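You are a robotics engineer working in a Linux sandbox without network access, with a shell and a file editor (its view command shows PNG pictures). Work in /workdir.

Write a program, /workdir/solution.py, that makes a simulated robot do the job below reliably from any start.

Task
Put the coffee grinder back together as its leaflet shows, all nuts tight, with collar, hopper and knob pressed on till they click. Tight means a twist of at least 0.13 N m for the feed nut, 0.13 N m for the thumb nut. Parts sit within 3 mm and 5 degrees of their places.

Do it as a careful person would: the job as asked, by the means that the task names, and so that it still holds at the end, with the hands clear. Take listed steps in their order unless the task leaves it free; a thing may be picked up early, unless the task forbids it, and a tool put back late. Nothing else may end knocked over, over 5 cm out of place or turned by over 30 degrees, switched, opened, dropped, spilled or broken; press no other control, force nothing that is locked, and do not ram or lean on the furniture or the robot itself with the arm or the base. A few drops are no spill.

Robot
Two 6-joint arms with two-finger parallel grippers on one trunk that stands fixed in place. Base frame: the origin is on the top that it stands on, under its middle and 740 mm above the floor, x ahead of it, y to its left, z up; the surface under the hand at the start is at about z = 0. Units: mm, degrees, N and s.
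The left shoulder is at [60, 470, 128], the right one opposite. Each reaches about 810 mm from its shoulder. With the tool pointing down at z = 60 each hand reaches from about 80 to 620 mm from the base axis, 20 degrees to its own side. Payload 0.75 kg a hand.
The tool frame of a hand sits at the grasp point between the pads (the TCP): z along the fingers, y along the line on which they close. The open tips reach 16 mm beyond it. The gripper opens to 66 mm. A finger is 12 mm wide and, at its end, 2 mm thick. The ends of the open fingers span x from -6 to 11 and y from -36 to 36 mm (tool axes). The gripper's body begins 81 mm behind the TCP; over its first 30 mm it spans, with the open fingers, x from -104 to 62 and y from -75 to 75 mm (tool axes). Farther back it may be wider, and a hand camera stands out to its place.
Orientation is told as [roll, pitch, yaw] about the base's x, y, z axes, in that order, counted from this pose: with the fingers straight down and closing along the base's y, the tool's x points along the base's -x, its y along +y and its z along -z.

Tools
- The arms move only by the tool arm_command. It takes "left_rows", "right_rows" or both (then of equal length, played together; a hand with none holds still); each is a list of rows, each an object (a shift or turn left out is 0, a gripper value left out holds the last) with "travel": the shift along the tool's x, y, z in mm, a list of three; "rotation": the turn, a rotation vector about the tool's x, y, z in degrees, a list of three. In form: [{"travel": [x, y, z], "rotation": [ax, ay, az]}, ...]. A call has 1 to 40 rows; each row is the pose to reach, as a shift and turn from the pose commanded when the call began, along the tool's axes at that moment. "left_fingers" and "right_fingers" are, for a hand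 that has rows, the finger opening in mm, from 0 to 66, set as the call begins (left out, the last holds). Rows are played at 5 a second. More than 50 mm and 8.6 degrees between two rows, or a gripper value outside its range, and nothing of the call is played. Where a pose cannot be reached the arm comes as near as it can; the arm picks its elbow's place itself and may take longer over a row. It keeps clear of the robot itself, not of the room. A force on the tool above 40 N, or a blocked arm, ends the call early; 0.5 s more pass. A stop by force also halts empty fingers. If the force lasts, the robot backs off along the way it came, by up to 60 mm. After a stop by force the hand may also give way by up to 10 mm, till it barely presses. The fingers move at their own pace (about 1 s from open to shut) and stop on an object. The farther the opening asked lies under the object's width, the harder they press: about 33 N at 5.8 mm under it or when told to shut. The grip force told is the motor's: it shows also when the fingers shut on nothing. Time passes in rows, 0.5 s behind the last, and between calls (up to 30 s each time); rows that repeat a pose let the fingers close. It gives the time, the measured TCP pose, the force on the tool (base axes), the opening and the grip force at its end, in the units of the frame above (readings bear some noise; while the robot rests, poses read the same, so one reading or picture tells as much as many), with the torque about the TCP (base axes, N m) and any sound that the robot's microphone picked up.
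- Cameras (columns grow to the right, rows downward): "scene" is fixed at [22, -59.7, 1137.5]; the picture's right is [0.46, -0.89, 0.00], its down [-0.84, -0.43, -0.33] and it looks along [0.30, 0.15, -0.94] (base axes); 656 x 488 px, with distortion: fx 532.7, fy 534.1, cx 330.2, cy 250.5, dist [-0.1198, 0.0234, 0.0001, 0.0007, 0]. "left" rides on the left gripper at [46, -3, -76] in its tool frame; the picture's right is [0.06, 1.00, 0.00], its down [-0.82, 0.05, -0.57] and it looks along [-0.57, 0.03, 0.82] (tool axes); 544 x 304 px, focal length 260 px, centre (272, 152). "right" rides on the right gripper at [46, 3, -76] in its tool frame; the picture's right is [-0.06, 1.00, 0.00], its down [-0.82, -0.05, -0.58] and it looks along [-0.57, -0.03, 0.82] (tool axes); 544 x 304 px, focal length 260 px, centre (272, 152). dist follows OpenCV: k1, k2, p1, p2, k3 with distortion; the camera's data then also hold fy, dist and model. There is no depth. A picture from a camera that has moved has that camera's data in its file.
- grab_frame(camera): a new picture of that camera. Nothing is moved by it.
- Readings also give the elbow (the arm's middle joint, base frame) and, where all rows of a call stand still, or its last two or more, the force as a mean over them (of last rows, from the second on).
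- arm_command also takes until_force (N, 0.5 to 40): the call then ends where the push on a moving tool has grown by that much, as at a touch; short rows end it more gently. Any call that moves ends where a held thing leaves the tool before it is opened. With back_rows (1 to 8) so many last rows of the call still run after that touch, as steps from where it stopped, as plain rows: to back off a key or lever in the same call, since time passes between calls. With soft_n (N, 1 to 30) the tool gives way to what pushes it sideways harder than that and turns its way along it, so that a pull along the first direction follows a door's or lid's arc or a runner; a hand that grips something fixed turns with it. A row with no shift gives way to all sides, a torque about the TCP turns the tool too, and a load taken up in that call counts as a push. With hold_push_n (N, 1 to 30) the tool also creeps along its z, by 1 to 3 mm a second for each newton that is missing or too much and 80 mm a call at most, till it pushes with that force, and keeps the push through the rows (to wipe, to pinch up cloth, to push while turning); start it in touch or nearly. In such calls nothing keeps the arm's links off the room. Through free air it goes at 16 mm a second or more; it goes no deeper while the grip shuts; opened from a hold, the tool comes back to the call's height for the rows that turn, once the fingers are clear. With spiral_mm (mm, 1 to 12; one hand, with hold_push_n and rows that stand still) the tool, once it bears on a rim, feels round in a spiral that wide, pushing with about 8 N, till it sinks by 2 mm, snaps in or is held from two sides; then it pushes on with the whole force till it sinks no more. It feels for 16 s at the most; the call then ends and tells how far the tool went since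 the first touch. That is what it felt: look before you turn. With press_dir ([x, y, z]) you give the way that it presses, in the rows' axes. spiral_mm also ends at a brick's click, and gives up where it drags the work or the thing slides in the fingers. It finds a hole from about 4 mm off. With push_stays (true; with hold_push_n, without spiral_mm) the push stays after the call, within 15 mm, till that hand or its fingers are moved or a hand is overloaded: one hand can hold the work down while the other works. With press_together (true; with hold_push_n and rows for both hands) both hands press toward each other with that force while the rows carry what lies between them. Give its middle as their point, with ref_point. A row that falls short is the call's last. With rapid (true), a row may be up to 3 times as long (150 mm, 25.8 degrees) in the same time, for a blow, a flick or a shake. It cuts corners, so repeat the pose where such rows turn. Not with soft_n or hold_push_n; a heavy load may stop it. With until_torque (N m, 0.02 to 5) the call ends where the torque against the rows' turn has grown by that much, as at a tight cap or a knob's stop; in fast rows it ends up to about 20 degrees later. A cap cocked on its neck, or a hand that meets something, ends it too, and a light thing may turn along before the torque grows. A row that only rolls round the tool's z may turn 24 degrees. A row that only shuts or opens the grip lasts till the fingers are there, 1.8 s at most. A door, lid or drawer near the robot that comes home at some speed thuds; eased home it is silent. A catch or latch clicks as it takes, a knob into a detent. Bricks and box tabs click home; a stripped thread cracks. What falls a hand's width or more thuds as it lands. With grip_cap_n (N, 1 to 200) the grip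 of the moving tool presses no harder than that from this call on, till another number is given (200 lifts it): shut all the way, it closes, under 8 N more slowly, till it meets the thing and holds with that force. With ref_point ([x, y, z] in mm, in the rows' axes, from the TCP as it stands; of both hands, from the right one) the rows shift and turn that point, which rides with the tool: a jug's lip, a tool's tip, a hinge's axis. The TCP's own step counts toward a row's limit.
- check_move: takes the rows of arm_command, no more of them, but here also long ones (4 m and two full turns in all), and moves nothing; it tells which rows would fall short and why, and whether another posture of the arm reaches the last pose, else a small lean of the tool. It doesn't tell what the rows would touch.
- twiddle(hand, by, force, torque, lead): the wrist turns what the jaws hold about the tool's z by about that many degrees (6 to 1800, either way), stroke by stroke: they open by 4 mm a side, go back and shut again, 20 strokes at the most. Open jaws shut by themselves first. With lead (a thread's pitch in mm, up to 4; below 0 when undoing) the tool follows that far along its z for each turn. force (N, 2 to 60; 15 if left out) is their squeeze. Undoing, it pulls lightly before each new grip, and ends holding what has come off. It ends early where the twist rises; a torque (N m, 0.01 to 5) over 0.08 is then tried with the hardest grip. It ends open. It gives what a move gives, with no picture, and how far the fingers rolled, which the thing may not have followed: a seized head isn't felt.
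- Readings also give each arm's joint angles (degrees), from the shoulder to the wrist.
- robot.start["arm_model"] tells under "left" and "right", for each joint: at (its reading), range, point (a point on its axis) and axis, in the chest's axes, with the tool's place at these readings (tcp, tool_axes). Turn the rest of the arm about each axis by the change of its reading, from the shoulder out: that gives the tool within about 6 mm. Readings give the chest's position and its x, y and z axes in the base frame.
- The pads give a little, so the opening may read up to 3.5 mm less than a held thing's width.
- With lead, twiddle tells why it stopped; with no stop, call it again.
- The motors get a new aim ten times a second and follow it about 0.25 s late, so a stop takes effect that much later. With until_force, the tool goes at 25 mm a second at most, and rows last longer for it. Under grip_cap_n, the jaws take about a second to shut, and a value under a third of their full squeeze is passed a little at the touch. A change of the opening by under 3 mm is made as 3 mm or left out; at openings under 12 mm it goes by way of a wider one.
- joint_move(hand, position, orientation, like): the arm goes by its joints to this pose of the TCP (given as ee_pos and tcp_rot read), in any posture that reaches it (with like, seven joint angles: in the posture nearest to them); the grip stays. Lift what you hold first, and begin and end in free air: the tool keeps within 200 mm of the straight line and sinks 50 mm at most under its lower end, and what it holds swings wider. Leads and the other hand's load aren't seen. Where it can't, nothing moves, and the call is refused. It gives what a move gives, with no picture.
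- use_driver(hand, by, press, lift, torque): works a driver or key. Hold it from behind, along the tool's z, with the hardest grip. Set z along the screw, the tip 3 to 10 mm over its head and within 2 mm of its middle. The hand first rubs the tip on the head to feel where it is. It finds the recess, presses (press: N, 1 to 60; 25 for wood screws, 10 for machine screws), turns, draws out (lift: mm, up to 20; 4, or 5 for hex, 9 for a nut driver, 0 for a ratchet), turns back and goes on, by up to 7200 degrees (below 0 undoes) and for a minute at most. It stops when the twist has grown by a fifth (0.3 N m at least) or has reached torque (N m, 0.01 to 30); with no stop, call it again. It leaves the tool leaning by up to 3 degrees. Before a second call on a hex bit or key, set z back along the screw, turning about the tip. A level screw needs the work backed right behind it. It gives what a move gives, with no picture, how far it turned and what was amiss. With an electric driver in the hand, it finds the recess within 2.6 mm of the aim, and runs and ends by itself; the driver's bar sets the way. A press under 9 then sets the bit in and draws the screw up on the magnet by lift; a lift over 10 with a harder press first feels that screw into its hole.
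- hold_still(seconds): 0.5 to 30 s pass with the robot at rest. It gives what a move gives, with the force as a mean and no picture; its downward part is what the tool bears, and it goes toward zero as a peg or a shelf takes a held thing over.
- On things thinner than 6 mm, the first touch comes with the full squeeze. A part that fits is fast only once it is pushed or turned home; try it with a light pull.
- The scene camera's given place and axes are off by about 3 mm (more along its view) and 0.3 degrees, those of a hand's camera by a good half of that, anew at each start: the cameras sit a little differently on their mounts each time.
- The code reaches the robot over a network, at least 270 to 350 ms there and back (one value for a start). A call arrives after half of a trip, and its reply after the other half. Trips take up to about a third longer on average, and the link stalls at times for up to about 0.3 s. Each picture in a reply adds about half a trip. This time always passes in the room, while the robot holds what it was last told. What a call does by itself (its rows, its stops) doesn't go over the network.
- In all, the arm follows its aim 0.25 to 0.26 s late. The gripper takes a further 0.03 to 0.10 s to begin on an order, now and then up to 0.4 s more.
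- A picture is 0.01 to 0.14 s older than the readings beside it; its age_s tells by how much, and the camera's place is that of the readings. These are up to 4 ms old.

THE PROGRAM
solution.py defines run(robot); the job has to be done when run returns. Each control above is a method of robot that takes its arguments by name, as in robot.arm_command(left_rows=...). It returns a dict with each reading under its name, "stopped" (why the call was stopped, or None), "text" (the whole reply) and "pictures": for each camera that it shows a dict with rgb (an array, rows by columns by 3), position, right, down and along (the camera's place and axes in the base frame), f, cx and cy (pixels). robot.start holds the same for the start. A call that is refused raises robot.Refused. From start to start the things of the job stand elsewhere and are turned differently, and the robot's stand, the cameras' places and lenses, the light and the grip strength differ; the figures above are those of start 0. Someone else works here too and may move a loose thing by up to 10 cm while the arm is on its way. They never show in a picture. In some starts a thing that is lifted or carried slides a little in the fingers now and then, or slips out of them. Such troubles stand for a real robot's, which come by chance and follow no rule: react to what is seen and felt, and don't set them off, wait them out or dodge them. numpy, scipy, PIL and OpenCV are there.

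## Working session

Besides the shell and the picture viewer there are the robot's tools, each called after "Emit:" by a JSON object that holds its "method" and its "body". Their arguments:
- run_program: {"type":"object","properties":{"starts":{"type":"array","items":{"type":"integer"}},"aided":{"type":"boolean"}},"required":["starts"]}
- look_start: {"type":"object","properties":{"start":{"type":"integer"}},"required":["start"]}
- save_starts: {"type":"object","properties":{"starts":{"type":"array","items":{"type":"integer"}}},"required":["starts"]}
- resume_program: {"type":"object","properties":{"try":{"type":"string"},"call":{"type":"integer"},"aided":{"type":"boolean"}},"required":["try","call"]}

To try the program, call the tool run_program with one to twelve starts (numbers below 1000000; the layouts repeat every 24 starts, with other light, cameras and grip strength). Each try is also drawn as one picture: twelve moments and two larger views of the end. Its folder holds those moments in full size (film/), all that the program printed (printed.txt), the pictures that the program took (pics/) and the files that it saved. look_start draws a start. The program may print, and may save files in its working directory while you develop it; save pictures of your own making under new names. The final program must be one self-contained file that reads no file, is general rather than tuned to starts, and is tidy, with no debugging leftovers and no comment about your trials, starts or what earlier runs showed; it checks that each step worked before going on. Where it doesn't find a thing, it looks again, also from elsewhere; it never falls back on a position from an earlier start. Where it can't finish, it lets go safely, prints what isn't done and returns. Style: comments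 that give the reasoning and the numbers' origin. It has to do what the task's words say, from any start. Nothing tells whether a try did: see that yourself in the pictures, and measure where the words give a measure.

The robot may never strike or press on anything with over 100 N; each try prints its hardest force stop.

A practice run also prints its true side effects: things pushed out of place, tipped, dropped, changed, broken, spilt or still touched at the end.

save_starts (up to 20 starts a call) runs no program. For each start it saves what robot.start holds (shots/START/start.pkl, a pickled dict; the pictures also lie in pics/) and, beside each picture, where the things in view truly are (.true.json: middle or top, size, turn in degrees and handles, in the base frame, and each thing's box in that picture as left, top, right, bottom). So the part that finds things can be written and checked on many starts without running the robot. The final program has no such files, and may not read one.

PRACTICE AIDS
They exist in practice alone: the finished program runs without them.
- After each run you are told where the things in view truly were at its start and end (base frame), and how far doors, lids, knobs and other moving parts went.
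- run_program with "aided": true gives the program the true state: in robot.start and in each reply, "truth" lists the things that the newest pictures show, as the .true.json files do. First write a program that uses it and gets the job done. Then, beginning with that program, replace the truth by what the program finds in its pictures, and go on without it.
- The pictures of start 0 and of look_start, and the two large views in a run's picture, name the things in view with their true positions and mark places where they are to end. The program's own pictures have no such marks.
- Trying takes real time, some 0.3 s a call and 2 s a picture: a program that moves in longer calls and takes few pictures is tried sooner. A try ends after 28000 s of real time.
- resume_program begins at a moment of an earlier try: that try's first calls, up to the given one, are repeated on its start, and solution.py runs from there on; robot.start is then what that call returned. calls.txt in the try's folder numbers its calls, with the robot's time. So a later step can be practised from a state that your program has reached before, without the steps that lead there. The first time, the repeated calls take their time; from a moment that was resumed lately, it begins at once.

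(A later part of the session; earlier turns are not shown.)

```bash
cd /workdir; cat src/d_arm.py
```

```text
# ---------------------------------------------------------------------- arms

# Joint ranges with a few degrees to spare. The elbow is kept off straight (11 degrees)
# and the wrist off its singularity (0), where the arm would swing round.
LOWEST = np.radians([-170, -95, 27, -170, 14, -170])
HIGHEST = np.radians([170, 67, 165, 170, 121, 170])
# Friction: how far each joint stops short of its command, from moves back and forth.
PLAY = np.radians([0.16, 0.95, 0.33, 0.16, 0.24, 0.1])
STIFFNESS = 1000 * np.array([43, 265, 227, 10.4, 37.1, 10.4])  # N mm a radian
NO_LOAD = np.zeros((0, 4))


class Stopped(Failed):
    """A move ended early."""


def sag(side, q):
    """How far the joints hang beyond their command; fitted to free moves."""
    reach = np.hypot(*(forward(side, q)[:2, 3] - SHOULDER[side][:2]))
    return np.radians([0, 0.17 + 0.0019 * reach, 0.4, 0, 0, 0])


def between(a, b, t):
    """The pose that share of the way from a to b."""
    return pose(a[:3, 3] + t * (b[:3, 3] - a[:3, 3]),
                turn(t * turn_of(b[:3, :3] @ a[:3, :3].T)) @ a[:3, :3])


def swung(q, by):
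    """Joint angles with the waist turned by so many degrees."""
    return q + np.radians([by, 0, 0, 0, 0, 0])


def joint_line(stops):
    """Joint angles every 2 degrees along straight joint moves through these stops."""
    return np.vstack([stops[0]] + [
        np.linspace(a, b, 2 + int(np.degrees(np.abs(b - a).max()) / 2))[1:]
        for a, b in zip(stops, stops[1:])])


def load_of(shape, hold):
    """A held shape as balls in the tool frame."""
    points = apply(hold, shape.rims[0][::3])
    return np.column_stack([points, np.ones(len(points))])


class Arm:
    """One arm. Its poses are true ones, not those of its readings; joint angles are as read."""

    def __init__(self, robot, side):
        self.robot, self.side = robot, side
        self.lag = np.zeros(6)  # the share of PLAY taken up, from the last motion
        self.strain = np.zeros(6)  # how far the command lies beyond what the hand touches
        self.clicked = False
        self.carry(None)
        self.take(robot.start)
        self.told_mount = inv(self.read) @ camera_pose(robot.start["pictures"][side])
        self.camera_seat = self.told_mount
        self.set_errors(np.zeros(len(ERROR_SPREAD)))

    def set_errors(self, errors):
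        self.errors = errors
        self.offset = np.radians(errors[:6])
        self.mount = pose(self.camera_seat[:3, 3] + errors[6:9],
                          turn(errors[9:12]) @ self.camera_seat[:3, :3])
        self.stand = (pose(SHOULDER[self.side] + errors[12:15], turn([*errors[15:], 0]))
                      @ pose(-SHOULDER[self.side]))

    def carry(self, thing, hold=None):
        """Keep in mind what the hand holds, and its pose in the tool frame."""
        self.held, self.hold = thing, hold
        self.load = load_of(thing.shape, hold) if thing else NO_LOAD

    # ---- readings

    def take(self, reply):
        def value(name):
            return reply[f"{self.side}_{name}"]

        turned = Rotation.from_euler("xyz", value("tcp_rot"), degrees=True).as_matrix()
        self.read = pose(value("ee_pos"), turned @ TOOL_DOWN)
        # The pose is told more finely than the joints are.
        told, solved = joints_of(self.side, value("joint angles")), inverse(self.side, self.read)
        self.q = solved if solved is not None and np.abs(solved - told).max() < 0.05 else told
        self.width, self.force = value("gripper_width"), np.array(value("wrist_force"))
        self.reply = reply
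        self.clicked |= any(line.startswith("heard") and ("snap" in line or "click" in line)
                            for line in reply["text"].splitlines())
        return reply

    def pose_at(self, q):
        return self.stand @ forward(self.side, q + self.offset)

    def joints_for(self, T):
        q = inverse(self.side, inv(self.stand) @ T)
        return None if q is None else q - self.offset

    @property
    def tool(self):
        return self.pose_at(self.q)

    def look(self):
        return View(self, self.robot.grab_frame(camera=self.side)["pictures"][self.side])

    # ---- planning

    def solve(self, T):
        """Joint angles for a pose, or None where the arm can't take it."""
        q = self.joints_for(T)
        return None if q is None or (q < LOWEST).any() or (q > HIGHEST).any() else q

    def balls(self, q, width, load):
        """The upper arm's knee, the forearm, the hand and its load, in the base frame."""
        elbow, wrist, T, _ = links(self.side, q + self.offset)
        knee = SHOULDER[self.side] + rot_z(q[0]) @ rot_y(q[1]) @ (UPPER_ARM * UP)
        middles = np.vstack([knee, elbow + np.outer(np.linspace(0, 1, 7), wrist - elbow)])
        return np.vstack([np.column_stack([middles, np.full(8, 38.0)]),
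                          moved(self.stand @ T, np.vstack([hand_balls(width), load]))])

    def gap(self, q, solids, width):
        """The room left round the arm and its load."""
        balls = self.balls(q, width, self.load)
        return min(solids.gaps(balls).min(), (balls[:, 2] - balls[:, 3]).min())

    def way_up(self, q, height):
        """Joint angles every 50 mm or less on the way up, the arm drawn in where it has to be."""
        T, inward, stops = forward(self.side, q), -level(np.degrees(q[0])), [q]
        for up in np.linspace(0, height, 1 - height // -50)[1:]:
            for back in range(0, 301, 10):
                found = inverse(self.side, shifted(T, up * UP + back * inward))
                if found is not None and found[2] > min(q[2], np.radians(30)):
                    stops.append(np.clip(found, LOWEST, HIGHEST))
                    break
        return stops

    def ways_out(self, q):
        """Ways up from a pose, each with about its length. A stretched arm can't rise without
        drawing in, so some begin with a swing of the waist."""
        ways = [(height, self.way_up(q, height)) for height in (0, 20, 50, 100, 150, 220, 300)]
        low = self.way_up(q, 10)
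        return ways + [(height + 20 * abs(swing), low + self.way_up(swung(low[-1], swing), height))
                       for swing in (8, -8) for height in (100, 200, 300)]

    def route(self, goal, solids, width):
        """A joint path with 25 mm of room, or as much as its two ends leave."""
        gap = functools.cache(lambda *q: self.gap(np.array(q), solids, width))
        best = -np.inf, None
        for swing, (_, first), (_, last) in sorted(
                itertools.product((0, 20, -20, 40, -40), self.ways_out(self.q), self.ways_out(goal)),
                key=lambda way: 10 * abs(way[0]) + way[1][0] + way[2][0]):
            # Up, perhaps aside, over, and down again.
            path = joint_line(first + [swung(first[-1], swing), swung(last[-1], swing)] + last[::-1])
            tips = np.array([forward(self.side, q)[:3, 3] for q in path])
            along = np.r_[0, np.cumsum(np.linalg.norm(np.diff(tips, axis=0), axis=1))]
            # The room asked for grows away from the ends.
            need = np.minimum(gap(*self.q) + 0.15 * along, gap(*goal) + 0.15 * (along[-1] - along)) - 2
            worst = np.inf
            for k in np.argsort(need):
                room = min(need[k], 25)
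                worst = min(worst, (gap(*path[k]) - room) / max(room, 4))
                if worst <= best[0]:
                    break
            if worst >= 0:
                return path
            best = max(best, (worst, path), key=lambda b: b[0])
        if best[0] < -0.7:
            raise Failed(f"the {self.side} arm finds no free way")
        return best[1]

    # ---- moving

    def command(self, rows, fingers=None, **options):
        options[f"{self.side}_rows"] = rows
        if fingers is not None:
            options[f"{self.side}_fingers"] = float(np.clip(fingers, 0, 66))
        return self.take(self.robot.arm_command(**options))

    def rows_through(self, path, strains, lags=None):
        """Rows that bring the joints to these angles, allowing for sag and friction."""
        def commanded():
            return forward(self.side, q - sag(self.side, q) + self.lag * PLAY + self.strain)

        q = self.q
        start, rows = inv(commanded()), []
        for k, (wanted, self.strain) in enumerate(zip(path, strains)):
            moves = np.abs(wanted - q) > np.radians(0.04)
            self.lag = lags[k] if lags else np.where(moves, np.sign(wanted - q), self.lag)
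            q = wanted
            step = start @ commanded()
            rows.append({"travel": step[:3, 3].tolist(),
                         "rotation": turn_of(step[:3, :3]).tolist()})
        return rows

    def check(self, reply):
        if reply["stopped"]:
            # The robot has taken the measured pose for its command.
            self.lag, self.strain = np.zeros(6), sag(self.side, self.q)
            raise Stopped(reply["stopped"])

    def follow(self, path, fingers=None, pace=1.0, strain=None, **options):
        """Run along a dense joint path, easing in and out.

        With a strain, the hand is expected to touch something: the command ends that far
        beyond the path, and what the joints then fall short is kept in mind, so that the
        next free move can take it back.
        """
        poses = [forward(self.side, q) for q in path]
        # At full pace a row takes 28 mm, 5.5 degrees of turn or 6 of a joint, which
        # leaves room under the robot's limits for taking up the play.
        effort = np.cumsum(np.r_[0, np.divide([
            max(np.linalg.norm(b[:3, 3] - a[:3, 3]) / 28,
                np.linalg.norm(turn_of(b[:3, :3] @ a[:3, :3].T)) / 5.5,
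                np.degrees(np.abs(qb - qa).max()) / 6, 1e-6)
            for a, b, qa, qb in zip(poses, poses[1:], path, path[1:])], pace)])
        change = (0 if strain is None else strain) - self.strain
        count = max(effort[-1] - 1.3, np.degrees(np.abs(change).max()) - 1, 0)
        steps = np.r_[0.5, np.ones(int(np.ceil(count))), 0.6, 0.2]
        shares = np.cumsum(steps) / steps.sum()
        stops = np.column_stack([np.interp(shares * effort[-1], effort, joint)
                                 for joint in np.transpose(path)])
        strains = self.strain + np.outer(shares, change)
        # 30 rows turn by less than half a circle, so their rotation vectors don't wrap.
        for part in np.array_split(np.arange(len(stops)), -(-len(stops) // 30)):
            self.check(self.command(self.rows_through(stops[part], strains[part]), fingers, **options))
            fingers = None
        if strain is not None:
            self.strain = self.strain + stops[-1] - self.q

    def push(self, force, point, start):
        """Push a point of the room straight down till about that force is read, with the
        joints held near the angles that they had at the start.

        The joints are springs, and each is strained by its own share of the force: a command
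        that merely lay deeper would tip the hand. Shoulder and elbow go by the reading, in
        which their friction shows as a force on the wrist: about 6 N of it upward, and a
        sideways part that scatters and so is made up for by half only.
        """
        q = self.q
        strain = start - q - (force - 6) * jacobian(self.side, q + self.offset, point)[2] / STIFFNESS
        missing = (force * UP - self.force) * [0.5, 0.5, 0.8]
        give = jacobian(self.side, q, links(self.side, q)[1])[:3] / STIFFNESS
        strain[1:3] = (self.strain - missing @ give)[1:3]
        strains = self.strain + np.outer([0.3, 0.6, 0.9, 1, 1, 1], strain - self.strain)
        self.check(self.command(self.rows_through([q] * 6, strains)))
        self.strain = self.strain + q - self.q

    def relax(self):
        """Take the strain and the friction's lag out of the command, so that the hand stays
        where it is when it lets go."""
        self.strain, self.lag = self.strain + self.lag * PLAY, np.zeros(6)
        self.follow([self.q, self.q])

    def travel(self, T, solids, fingers=None):
        """Go to a pose round the obstacles."""
        goal = self.solve(T)
        if goal is None:
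            raise Failed(f"a pose is out of the {self.side} arm's reach")
        width = max(self.width, fingers or 0)
        path = self.route(goal, solids, width)
        gaps = np.array([self.gap(q, solids, width) for q in path])
        pace = np.clip(gaps[1:] / 25, 0.4, 1)  # a slow arm keeps closer to its path
        # The fingers open only where there is room for it.
        roomy = np.argmax(gaps > 6)
        if width > self.width + 2 and 0 < roomy < len(path) - 1:
            self.follow(path[:roomy + 1], pace=pace[:roomy])
            path, pace = path[roomy:], pace[roomy:]
        self.follow(path, fingers, pace)

    def line(self, T, fingers=None, pace=0.6, strain=None, **options):
        """Go straight to a pose."""
        start = self.tool
        count = 2 + int(np.linalg.norm(T[:3, 3] - start[:3, 3]) / 5
                        + np.linalg.norm(turn_of(T[:3, :3] @ start[:3, :3].T)) / 3)
        path = [self.joints_for(between(start, T, t)) for t in np.linspace(0, 1, count)[1:]]
        if any(q is None for q in path):
            raise Failed(f"a line leaves the {self.side} arm's reach")
        self.follow(np.unwrap([self.q] + path, axis=0), fingers, pace, strain, **options)

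    def downward(self):
        """The joints' turns for a millimetre straight down, and their lag on that way.

        A joint that hardly takes part is left in the middle of its play: there friction holds
        it against the command's jitter, which is most of a millimetre.
        """
        J = jacobian(self.side, self.q + self.offset, self.tool[:3, 3])
        down = np.linalg.solve(J, [0, 0, -1, 0, 0, 0])
        return down, np.sign(down) * (np.abs(down) > np.radians(0.025))

    def settle(self, T, point, side, height, angle, tries=4):
        """Hop up and come down again, till a point of the tool is within these tolerances of
        where a pose puts it. Coming from above, no joint has to turn back on the way further down."""
        scale = 1 / np.array([side, side, height, angle, angle, 2 * angle])
        for _ in range(tries):
            now = self.tool
            at = apply(now, point)
            error = scale * np.r_[apply(T, point) - at, turn_of(T[:3, :3] @ now[:3, :3].T)]
            if max(np.hypot(*error[:2]), abs(error[2]), np.hypot(*error[3:5]), abs(error[5])) < 1:
                return
            down, lag = self.downward()
            J = scale[:, None] * jacobian(self.side, self.q + self.offset, at)
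            # The shoulder has the most play, so it is stirred only where that can't be helped.
            for K in (J * [1, abs(lag[1]), 1, 1, 1, 1], J):
                step = np.linalg.solve(K.T @ K + 400 * np.eye(6), K.T @ error)
                if np.linalg.norm(K @ step - error) < 0.7:
                    break
            first = np.where(lag, -lag, np.sign(step) * (np.abs(step) > np.radians(0.03)))
            path = self.q + step - np.outer([5, 5, 2.5, 0.8, 0], down)
            self.check(self.command(self.rows_through(path, 0 * path, [first] * 2 + [lag] * 3)))

    def sink(self, by):
        """Command the hand that far straight down from where it is; it may touch something."""
        down, lag = self.downward()
        path = self.q + np.outer([0.4, 0.75, 0.93, 1], by * down)
        self.check(self.command(self.rows_through(path, 0 * path, [lag] * 4)))
        self.strain = path[-1] - self.q

    def roll(self, to, step, point=(0, 0, 0), **options):
        """Turn the last joint to an angle, so many degrees a row. Tells if that ended early."""
        by = to - np.degrees(self.q[5])
        rows = [{"rotation": [0, 0, angle]} for angle in np.linspace(0, by, int(abs(by) / step) + 2)[1:]]
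        if np.any(point):
            options["ref_point"] = list(map(float, point))
        try:
            self.check(self.command(rows, **options))
        except Stopped as stop:
            if "torque" not in str(stop):
                raise
            return True
        return False

    def twist(self, torque, point):
        """Wind the last joint's command on till the motor holds that torque. Tells if it does,
        in two readings running: one alone may be off by 0.05 N m."""
        held = [0.0]
        while len(held) < 9 and min(held[-2:]) < torque:
            by = np.degrees(1000 * max(torque + 0.1 - held[-1], 0.1) / STIFFNESS[5])
            self.check(self.command([{"rotation": [0, 0, by]}] * 4, ref_point=point.tolist()))
            held.append(-self.read[:3, 2] @ self.reply[f"{self.side}_torque"])
            note("twist", by, held[-1], np.degrees(self.q[5]))
        return min(held[-2:]) >= torque

    def fingers(self, width, **options):
        return self.command([{"travel": [0, 0, 0]}] * 3, width, **options)

    def aim(self, target, distance, R, off=24.0):
        """The pose in which the camera sees a target that far away, that many degrees off
        the tool's z: at 24 it shows between the open fingers."""
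        ray = R @ [-np.sin(np.radians(off)), 0, np.cos(np.radians(off))]
        return pose(target - distance * ray - R @ self.mount[:3, 3], R)
```

```bash
cd /workdir; cat src/e_shape.py src/f_parts.py
```

```text
# -------------------------------------------------------------------- shapes


class Shape:
    """Turned pieces, each (x, y, outline): the outline's corners are (radius, height),
    counter-clockwise. Straight edges, each a pair of ends, may be added, and a hue."""

    def __init__(self, *pieces, lines=(), hue=None):
        self.pieces, self.lines, self.hue = pieces, tuple(lines), hue
        faces, points, tangents, outward = [], [], [], []
        for x, y, outline in pieces:
            a = np.array(outline, float)
            b = np.roll(a, -1, axis=0)
            normals = unit((b - a)[:, ::-1] * [1, -1])
            faces += [(x, y, *p, *q, *n) for p, q, n in zip(a, b, normals) if p[0] or q[0]]
            for (radius, z), n in zip(a, unit(normals + np.roll(normals, 1, axis=0))):
                if radius:
                    t = np.linspace(0, 2 * np.pi, int(12 + 1.5 * radius), endpoint=False)
                    out = np.column_stack([np.cos(t), np.sin(t), 0 * t])
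                    points.append([x, y, z] + radius * out)
                    tangents.append(np.cross(UP, out))
                    outward.append(n[0] * out + n[1] * UP)
        for a, b in np.array(self.lines, float).reshape(-1, 2, 3):
            t = np.linspace(0.08, 0.92, 2 + int(np.linalg.norm(b - a) / 7))
            points.append(a + np.outer(t, b - a))
            tangents.append(np.tile(unit(b - a), (len(t), 1)))
            outward.append(np.tile(UP, (len(t), 1)))
        self.faces = np.array(faces)
        self.rims = tuple(np.vstack(rows) for rows in (points, tangents, outward))
        # Points inside the body, a little behind the middle of each face.
        self.body = np.array([[x, y, (z0 + z1) / 2 - nz] + ((r0 + r1) / 2 - nr) * level(a)
                              for x, y, r0, z0, r1, z1, nr, nz in faces
                              for a in np.arange(0, 360, 6000 / (1 + (r0 + r1) * np.hypot(
                                  r1 - r0, z1 - z0)) + 15)])
        self.radius = np.hypot(*self.rims[0][:, :2].T).max()
        self.height = self.rims[0][:, 2].max()

    def cylinders(self, T):
        """Upright cylinders round the shape as it stands: one for each outer face."""
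        return [(*apply(T, [x, y, 0])[:2], max(r0, r1), T[2, 3] + z0, T[2, 3] + z1)
                for x, y, r0, z0, r1, z1, nr, _ in self.faces if nr > 0]

    def hits(self, starts, ends):
        """For each segment, the share of its length at which it first meets the shape
        (inf where it doesn't)."""
        x, y, r0, z0, r1, z1 = self.faces[:, :6].T
        # Every face is a cone; a flat one is given a hundredth of a millimetre of height.
        rise = np.where(z1 == z0, 0.01, z1 - z0)
        slope = (r1 - r0) / rise
        starts = np.broadcast_to(starts, np.shape(ends))
        px, py, pz = starts[:, :1] - x, starts[:, 1:2] - y, starts[:, 2:] - z0
        dx, dy, dz = (ends - starts).T[:, :, None]
        r, dr = r0 + slope * pz, slope * dz
        a, b = dx ** 2 + dy ** 2 - dr ** 2, px * dx + py * dy - r * dr
        first = np.full(a.shape, np.inf)
        with np.errstate(invalid="ignore", divide="ignore"):
            root = np.sqrt(b ** 2 - a * (px ** 2 + py ** 2 - r ** 2))
            for t in ((-b - root) / a, (-b + root) / a):
                share = (pz + t * dz) / rise
                first = np.where((t > 0) & (t < 1) & (share >= 0) & (share <= 1) & (t < first),
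                                 t, first)
        return first.min(1)

    def edges(self, eye):
        """Points and directions of the edges that show from there: rims and silhouettes."""
        points, tangents, outward = ([rows] for rows in self.rims)
        for x, y, r0, z0, r1, z1, nr, nz in self.faces[self.faces[:, 6] > 0.3]:
            # The silhouette lies where the face's normal is square to the line of sight.
            c = (r0 - nz * (eye[2] - z0) / nr) / np.hypot(eye[0] - x, eye[1] - y)
            count = int(np.hypot(r1 - r0, z1 - z0) ** 0.7 / 1.5)
            if abs(c) < 1 and count:
                t = (np.arange(count)[:, None] + 0.5) / count
                for side in (-1, 1):
                    out = level(heading(eye[:2] - [x, y]) + side * np.degrees(np.arccos(c)))
                    along = (r1 - r0) * out + (z1 - z0) * UP
                    points.append([x, y, z0] + r0 * out + t * along)
                    tangents.append(np.tile(unit(along), (count, 1)))
                    outward.append(np.tile(nr * out + nz * UP, (count, 1)))
        points, tangents, outward = map(np.vstack, (points, tangents, outward))
        shows = np.isinf(self.hits(eye, points + 0.2 * outward))
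        return points[shows], tangents[shows]


def rod(radius, bottom, top):
    return [(0, bottom), (radius, bottom), (radius, top), (0, top)]


def ring(bore, radius, bottom, top):
    return [(bore, bottom), (radius, bottom), (radius, top), (bore, top)]


# ------------------------------------------------------- shapes in pictures


def outline_in(view, shape, T, screens=()):
    """A posed shape's visible edge points, their pixels and their normals there.

    screens are other (shape, pose) that may stand in the way.
    """
    points, tangents = shape.edges(apply(inv(T), view.eye))
    points, tangents = apply(T, points), tangents @ T[:3, :3].T
    uv, depth = view.project(points)
    keep = (depth > 30) & view.sees(uv)
    for other, at in screens:
        if keep.any():
            back = inv(at)
            near = points[keep] + 0.5 * unit(view.eye - points[keep])
            keep[keep] = np.isinf(other.hits(apply(back, view.eye), apply(back, near)))
    points, uv = points[keep], uv[keep]
    along = view.project(points + 0.1 * tangents[keep])[0] - uv
    return points, uv, unit(along[:, ::-1] * [-1, 1])


def agreement(view, shape, T, shifts, screens=()):
    """For each shift of a posed shape, how many of its edge points lie on a like-turned
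    edge of the picture (clutter cancels out), and how many there are."""
    points, uv, normal = outline_in(view, shape, T, screens)
    if not len(uv):
        return np.zeros(len(shifts)), 0
    doubled = np.column_stack([normal[:, 0] ** 2 - normal[:, 1] ** 2, 2 * normal.prod(1)])
    pixels = view.project(points + shifts[:, None])[0]
    total = np.einsum("spk,pk->s", sample(view.grain, pixels), doubled)
    if shape.hue is not None:
        # Gleams and knurls make false edges, so the hue has to end at the contour, too.
        back = inv(T) @ view.camera
        misses = [np.isinf(shape.hits(back[:3, 3], apply(back, 2000 * view.rays(uv + k * normal))))
                  for k in (-1.5, 1.5)]
        outward = misses[1] * 1.0 - misses[0]
        contour = outward != 0
        if contour.any():
            step = 1.5 * (normal * outward[:, None])[contour]
            inner, outer = (np.clip(sample(view.hue, pixels[:, contour] + k * step) @ shape.hue
                                    / (shape.hue @ shape.hue), 0, 1) for k in (-1, 1))
            total = (total + len(uv) * (inner - outer).mean(1)) / 2
    return total, len(uv)


def grid(reach, step, axes=np.eye(3)[:2]):
    """Shifts that fill a disc in the plane of two axes."""
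    ticks = np.arange(-(reach // step), reach // step + 1) * step
    flat = np.array([(a, b) for a in ticks for b in ticks if np.hypot(a, b) <= reach])
    return flat @ axes


def search(shape, poses, views, shifts, screens=(), costs=0.0):
    """Of these poses, each with these shifts, the one that agrees best, and its score less
    the cost that is given for that pose and shift."""
    best = -np.inf, poses[0]
    for T, cost in zip(poses, np.broadcast_to(costs, (len(poses), len(shifts)))):
        sums, counts = zip(*(agreement(view, shape, T, shifts, screens) for view in views))
        scores = sum(sums) / (sum(counts) + 10) - cost
        best = max(best, (scores.max(), shifted(T, shifts[scores.argmax()])), key=lambda b: b[0])
    return best[1], best[0]


def nearest_edges(view, uv, normal, reach):
    """How far along each normal the picture's edge lies, and how clear it is (0 to 1)."""
    steps = np.arange(-reach - 1, reach + 1.01, 0.5)
    across = uv[:, None] + normal[:, None] * steps[:, None]
    tangent = normal[:, None, ::-1] * [-1, 1]
    colours = sum(sample(view.smooth, across + k * tangent) for k in (-1.2, 0, 1.2)) / 3
    slope = np.linalg.norm(colours[:, 2:] - colours[:, :-2], axis=2)
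    # Grain makes slopes of 2 or so; a clear edge has 6 and more, and more in bright light.
    clear = slope ** 2 / (slope ** 2 + (4 + 0.025 * colours[:, 1:-1].mean(2)) ** 2)
    peak = (slope[:, 1:-1] >= slope[:, :-2]) & (slope[:, 1:-1] > slope[:, 2:])
    merit = peak * (clear * slope ** 0.3)[:, 1:-1] * np.exp(-(steps[2:-2] / reach) ** 2)
    rows, k = np.arange(len(uv)), merit.argmax(1) + 1
    before, top, after = slope[rows, k - 1], slope[rows, k], slope[rows, k + 1]
    fine = np.clip((after - before) / (4 * np.maximum(2 * top - before - after, 1e-6)), -0.3, 0.3)
    return steps[k + 1] + fine, clear[rows, k] * (merit.max(1) > 0)


def edge_rows(view, shape, T, reach, screens=()):
    """Per edge point: the pixels that it moves across its edge for each shift (mm) and
    turn (degrees) of the shape, how far off the picture's edge lies, and how clear it is."""
    points, uv, normal = outline_in(view, shape, T, screens)
    if not len(uv):
        return np.zeros((0, 8))
    pull = np.column_stack([((view.project(points + 0.1 * axis)[0] - uv) * normal).sum(1) / 0.1
                            for axis in np.eye(3)])
    return np.column_stack([pull, np.radians(np.cross(points - T[:3, 3], pull)),
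                            *nearest_edges(view, uv, normal, reach)])


def normal_equations(J, miss, clear, reach, spread, x=0.0):
    """Least squares over edge points that plays down strays; x is the way gone so far.

    Neighbouring points err alike, so each counts as if it were a whole pixel unsure.
    """
    step = np.zeros(J.shape[1])
    for _ in range(4):
        weight = clear / (1 + ((miss - J @ step) / (0.4 * reach)) ** 2)
        H, g = J.T @ (J * weight[:, None]), J.T @ (weight * miss)
        step = np.linalg.solve(H + np.diag(spread ** -2.0), g - x / spread ** 2)
    return H, g, step


def fit(shape, T, views, spread, screens=(), axes=np.eye(3), reaches=(4, 3, 2, 1.5, 1.5)):
    """Move a shape from pose T till its edges lie on those of the pictures.

    spread is how far it may be off, in shifts (mm) and turns (degrees) along axes.
    Returns the pose, the share of its edges that were found, and the error left in each
    of these six.
    """
    spread = np.maximum(spread, 1e-3)
    x, start = np.zeros(6), T
    for reach in reaches:
        rows = np.vstack([edge_rows(view, shape, T, reach, screens) for view in views])
        J, miss, clear = np.hstack([rows[:, :3] @ axes, rows[:, 3:6] @ axes]), *rows[:, 6:].T
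        H, _, step = normal_equations(J, miss, clear, reach, spread, x)
        x += step
        T = pose(start[:3, 3] + axes @ x[:3], turn(axes @ x[3:]) @ start[:3, :3])
    share = (clear * (np.abs(miss - J @ step) < 0.9)).sum() / (len(miss) + 5)
    return T, share, np.sqrt(np.diag(np.linalg.inv(H + np.diag(spread ** -2.0))))

# --------------------------------------------------------------------- parts
# All sizes were measured by fitting these outlines to close pictures from several sides.
# A part's frame has its origin under its foot, as it stands in the grinder. The grinder's
# frame lies on the table under the tower's axis, with x to its front.

PLATE_TOP, CHAMBER_FLOOR, TOWER_TOP, STUD_TOP, SHAFT_TOP = 14.0, 125.0, 143.0, 175.0, 155.0
STUDS = [tuple(42 * level(a)[:2]) for a in (60, 180, 300)]
SOCKET, PIN, BRACKET, CUP_MARK = (98, -58), (98, 58), (78, 0), (90, 0)
CUP_STOPS = [tuple(CUP_MARK + 31 * level(a)[:2]) for a in (110, 156, 204, 250)]
PLATE_MIDDLE, PLATE_HALF = np.array([34.25, 0, 0]), np.array([90.25, 76])
PLATE_CORNERS = [PLATE_MIDDLE + (*PLATE_HALF * signs, PLATE_TOP)
                 for signs in ((-1, -1), (1, -1), (1, 1), (-1, 1))]
BASE = Shape(
    (0, 0, [(0, PLATE_TOP), (52, PLATE_TOP), (52, 125), (52, TOWER_TOP), (28.8, TOWER_TOP),
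            (28.8, CHAMBER_FLOOR), (3.6, CHAMBER_FLOOR), (3.6, TOWER_TOP), (2.2, TOWER_TOP),
            (2.2, SHAFT_TOP), (0, SHAFT_TOP)]),
    *[(*stud, rod(2.9, TOWER_TOP, STUD_TOP)) for stud in STUDS],
    (*SOCKET, ring(10.1, 14.1, PLATE_TOP, 31.7)), (*PIN, rod(2.6, PLATE_TOP, 25)),
    (*BRACKET, ring(11.2, 17, 113, 121)),
    (*CUP_MARK, [(25.3, PLATE_TOP), (26.9, PLATE_TOP)]),
    *[(*stop, rod(2.6, PLATE_TOP, 20.5)) for stop in CUP_STOPS],
    lines=zip(PLATE_CORNERS, PLATE_CORNERS[1:] + PLATE_CORNERS[:1]))

# The base as an obstacle: the chamber's wall is a ring of posts.
BASE_CYLINDERS = (
    [(0, 0, 52, 0, CHAMBER_FLOOR), (0, 0, 3.6, 0, SHAFT_TOP), (*SOCKET, 14.1, 0, 31.7),
     (*PIN, 2.6, 0, 25), (*BRACKET, 17, 113, 121), (52, 0, 11, 110, 138)]
    + [(*40.4 * level(a)[:2], 11.6, 0, TOWER_TOP) for a in range(0, 360, 15)]
    + [(*stud, 2.9, 0, STUD_TOP) for stud in STUDS])

# Redness, blueness and brightness, as logarithms over the table's; measured.
COLOURS = {"brass": (0.2, -0.75, -0.4), "red": (0.85, -0.07, -0.4), "steel": (0, 0.02, -0.1),
           "black": (0, 0.02, -0.8), "blue": (-0.23, 0.38, -0.55), "cream": (0.05, -0.11, -0.1),
           "wood": (0.22, -0.19, -0.55), "orange": (0.6, -0.69, -0.33)}


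class Kind:
    """A sort of part: its shape and colour, where the fingers take it (height on its
    axis, and its width there) and where in the grinder each of that sort belongs."""

    def __init__(self, name, outline, colour, grip, seats, more=()):
        self.name, self.colour = name, np.array(COLOURS[colour])
        hue = self.colour[:2] if np.linalg.norm(self.colour[:2]) > 0.25 else None
        self.shape = Shape((0, 0, outline), *more, hue=hue)
        self.grip_height, self.grip_width = grip
        self.seats = [upright(*seat) for seat in seats]
        self.round = not more
        self.rests = self.find_rests()

    def find_rests(self):
        """The tilts (0 upright, 180 upside down) at which it stays lying: where its centre
        of mass is lower than at the tilts round about."""
        corners = np.array(self.shape.pieces[0][2], float)
        inside = np.array([(r, z) for r in np.arange(0.25, 36, 0.5) for z in np.arange(0.25, 70, 0.5)
                           if cv2.pointPolygonTest(corners.astype(np.float32), (r, z), False) > 0])
        self.centre = np.average(inside[:, 1], weights=inside[:, 0])
        t = np.radians(np.arange(-1, 182))[:, None]
        high = (corners[:, 0] * np.abs(np.sin(t)) + (self.centre - corners[:, 1]) * np.cos(t)).max(1)
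        rests = np.flatnonzero((high[1:-1] < high[:-2]) & (high[1:-1] < high[2:])).tolist()
        # A plain ring looks the same on either end.
        return rests[:-1] if len(corners) == 4 else rests

    def yaws(self, tilt):
        """The turns, 15 degrees apart, in which it looks different at that tilt."""
        return range(0, 360 if tilt % 180 else 1 if self.round else 120, 15)


WASHER = Kind("thrust washer", ring(4.2, 12.7, 0, 8), "brass", (6.2, 25.4), [(0, 0, CHAMBER_FLOOR)])
CARRIER = Kind("burr carrier", [(4.1, 0), (26, 0), (26, 3.6), (8.1, 3.6), (8.1, 12.4), (4.1, 12.4)],
               "red", (9.6, 16.2), [(0, 0, 133)])
BURR = Kind("lower burr", [(9.3, 0), (24, 0), (24, 8), (9.3, 7.5)],
            "steel", (6.4, 48), [(0, 0, 136.6)])
FEED_NUT = Kind("feed nut", [(0, 0), (11.3, 0), (11.3, 2.6), (9.4, 2.6), (9.4, 21), (4.9, 25.2),
                             (0, 25.2)], "black", (13.5, 18.8), [(0, 0, 145.4)])
SPRING = Kind("die spring", ring(4, 5.8, 0, 14.5), "blue", (9.5, 11.6),
              [(*stud, TOWER_TOP) for stud in STUDS])
HOLDER = Kind("upper burr holder", [(12.8, 0), (23, 0), (23, 12), (35.9, 12), (35.9, 18.6),
                                    (17.9, 19), (17.9, 34), (12.8, 34)],
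              "black", (26.5, 35.8), [(0, 0, 147)],
              [(*stud, ring(3.5, 10.1, 12, 18.6)) for stud in STUDS])
THUMB_NUT = Kind("thumb nut", [(3.8, 0), (7.4, 0), (7.4, 13), (9.6, 15), (9.6, 26.8), (0, 26.8),
                               (0, 10), (3.8, 10)],
                 "brass", (21, 19.4), [(*stud, 165.6) for stud in STUDS])
COLLAR = Kind("grind collar", ring(18.4, 26.7, 0, 12.5), "red", (8.5, 53.4), [(0, 0, 166)])
HOPPER = Kind("hopper", [(9, 0), (12.4, 0), (12.4, 6.5), (30, 27.2), (30, 59.5), (26.7, 59.5),
                         (26.7, 30), (20.8, 30), (9, 7.5)], "cream", (48, 60), [(0, 0, 173.5)])
GUARD = Kind("bean guard", [(0, 0), (25.5, 0), (25.5, 2.6), (5.1, 7.2), (5.1, 21.7), (0, 21.7)],
             "steel", (15, 10.2), [(0, 0, 203.5)])
LID = Kind("hopper lid", [(0, 0), (25.1, 0), (25.1, 5.7), (30.4, 5.7), (30.4, 10.7), (28.9, 12.3),
                          (7.4, 15.8), (7.4, 17.8), (10, 17.8), (10, 26.7), (8, 28.8), (0, 28.8)],
           "wood", (22.5, 20), [(0, 0, 227.5)])
BRUSH = Kind("brush", [(0, 0), (8.9, 0), (8.9, 37), (6.9, 40), (6.9, 48.5), (8.3, 66), (0, 66)],
             "wood", (31, 17.8), [(*SOCKET, PLATE_TOP)])
KNOB = Kind("knob", [(0, 0), (12.8, 0), (12.8, 16.7), (11.1, 19), (0, 19)],
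            "orange", (11, 25.6), [(*PIN, PLATE_TOP)])
SPOUT = Kind("spout", [(0, 0), (9.4, 0), (9.4, 25.7), (14, 25.7), (14, 39.6), (12, 41.6), (0, 41.6)],
             "brass", (34, 28), [(*BRACKET, 95.3)])
CUP = Kind("dosing cup", [(0, 0), (25.5, 0), (26.9, 1.6), (26.9, 54.7), (25.8, 54.7), (25.8, 3.8),
                          (24.3, 2.3), (0, 2.3)], "steel", (38, 53.8), [(*CUP_MARK, PLATE_TOP)])
# In the leaflet's order.
KINDS = (WASHER, CARRIER, BURR, FEED_NUT, SPRING, HOLDER, THUMB_NUT, COLLAR, HOPPER, GUARD, LID,
         BRUSH, KNOB, SPOUT, CUP)
STEPS = [(kind, seat) for kind in KINDS for seat in kind.seats]
NUTS = (FEED_NUT, THUMB_NUT)
# The parts that click, each with the opening at which the fingertips fit on its top.
PRESSED = {COLLAR: 43, HOPPER: 54.7, KNOB: 13}
# How far above its seat a part has to start, to be clear of what it goes over or into.
ENTRY = {WASHER: 30, CARRIER: 22, BURR: 8.8, FEED_NUT: 9.6, SPRING: 32, HOLDER: 16,
         THUMB_NUT: 9.4, COLLAR: 15, HOPPER: 7.5, GUARD: 29.5, LID: 5.7, BRUSH: 17.7, KNOB: 11,
         SPOUT: 25.7, CUP: 7}
# The fingers don't fit between the burr and the chamber's wall: it falls the last 4 mm.
REST = {BURR: 4, FEED_NUT: 6.6, THUMB_NUT: 5.8, COLLAR: 1.5, HOPPER: 1.5, KNOB: 1.5}
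for _kind in KINDS:
    _kind.entry, _kind.rest = ENTRY[_kind], REST.get(_kind, 0)
PITCH = 1.1  # of the threads, from how fast a nut sinks
```

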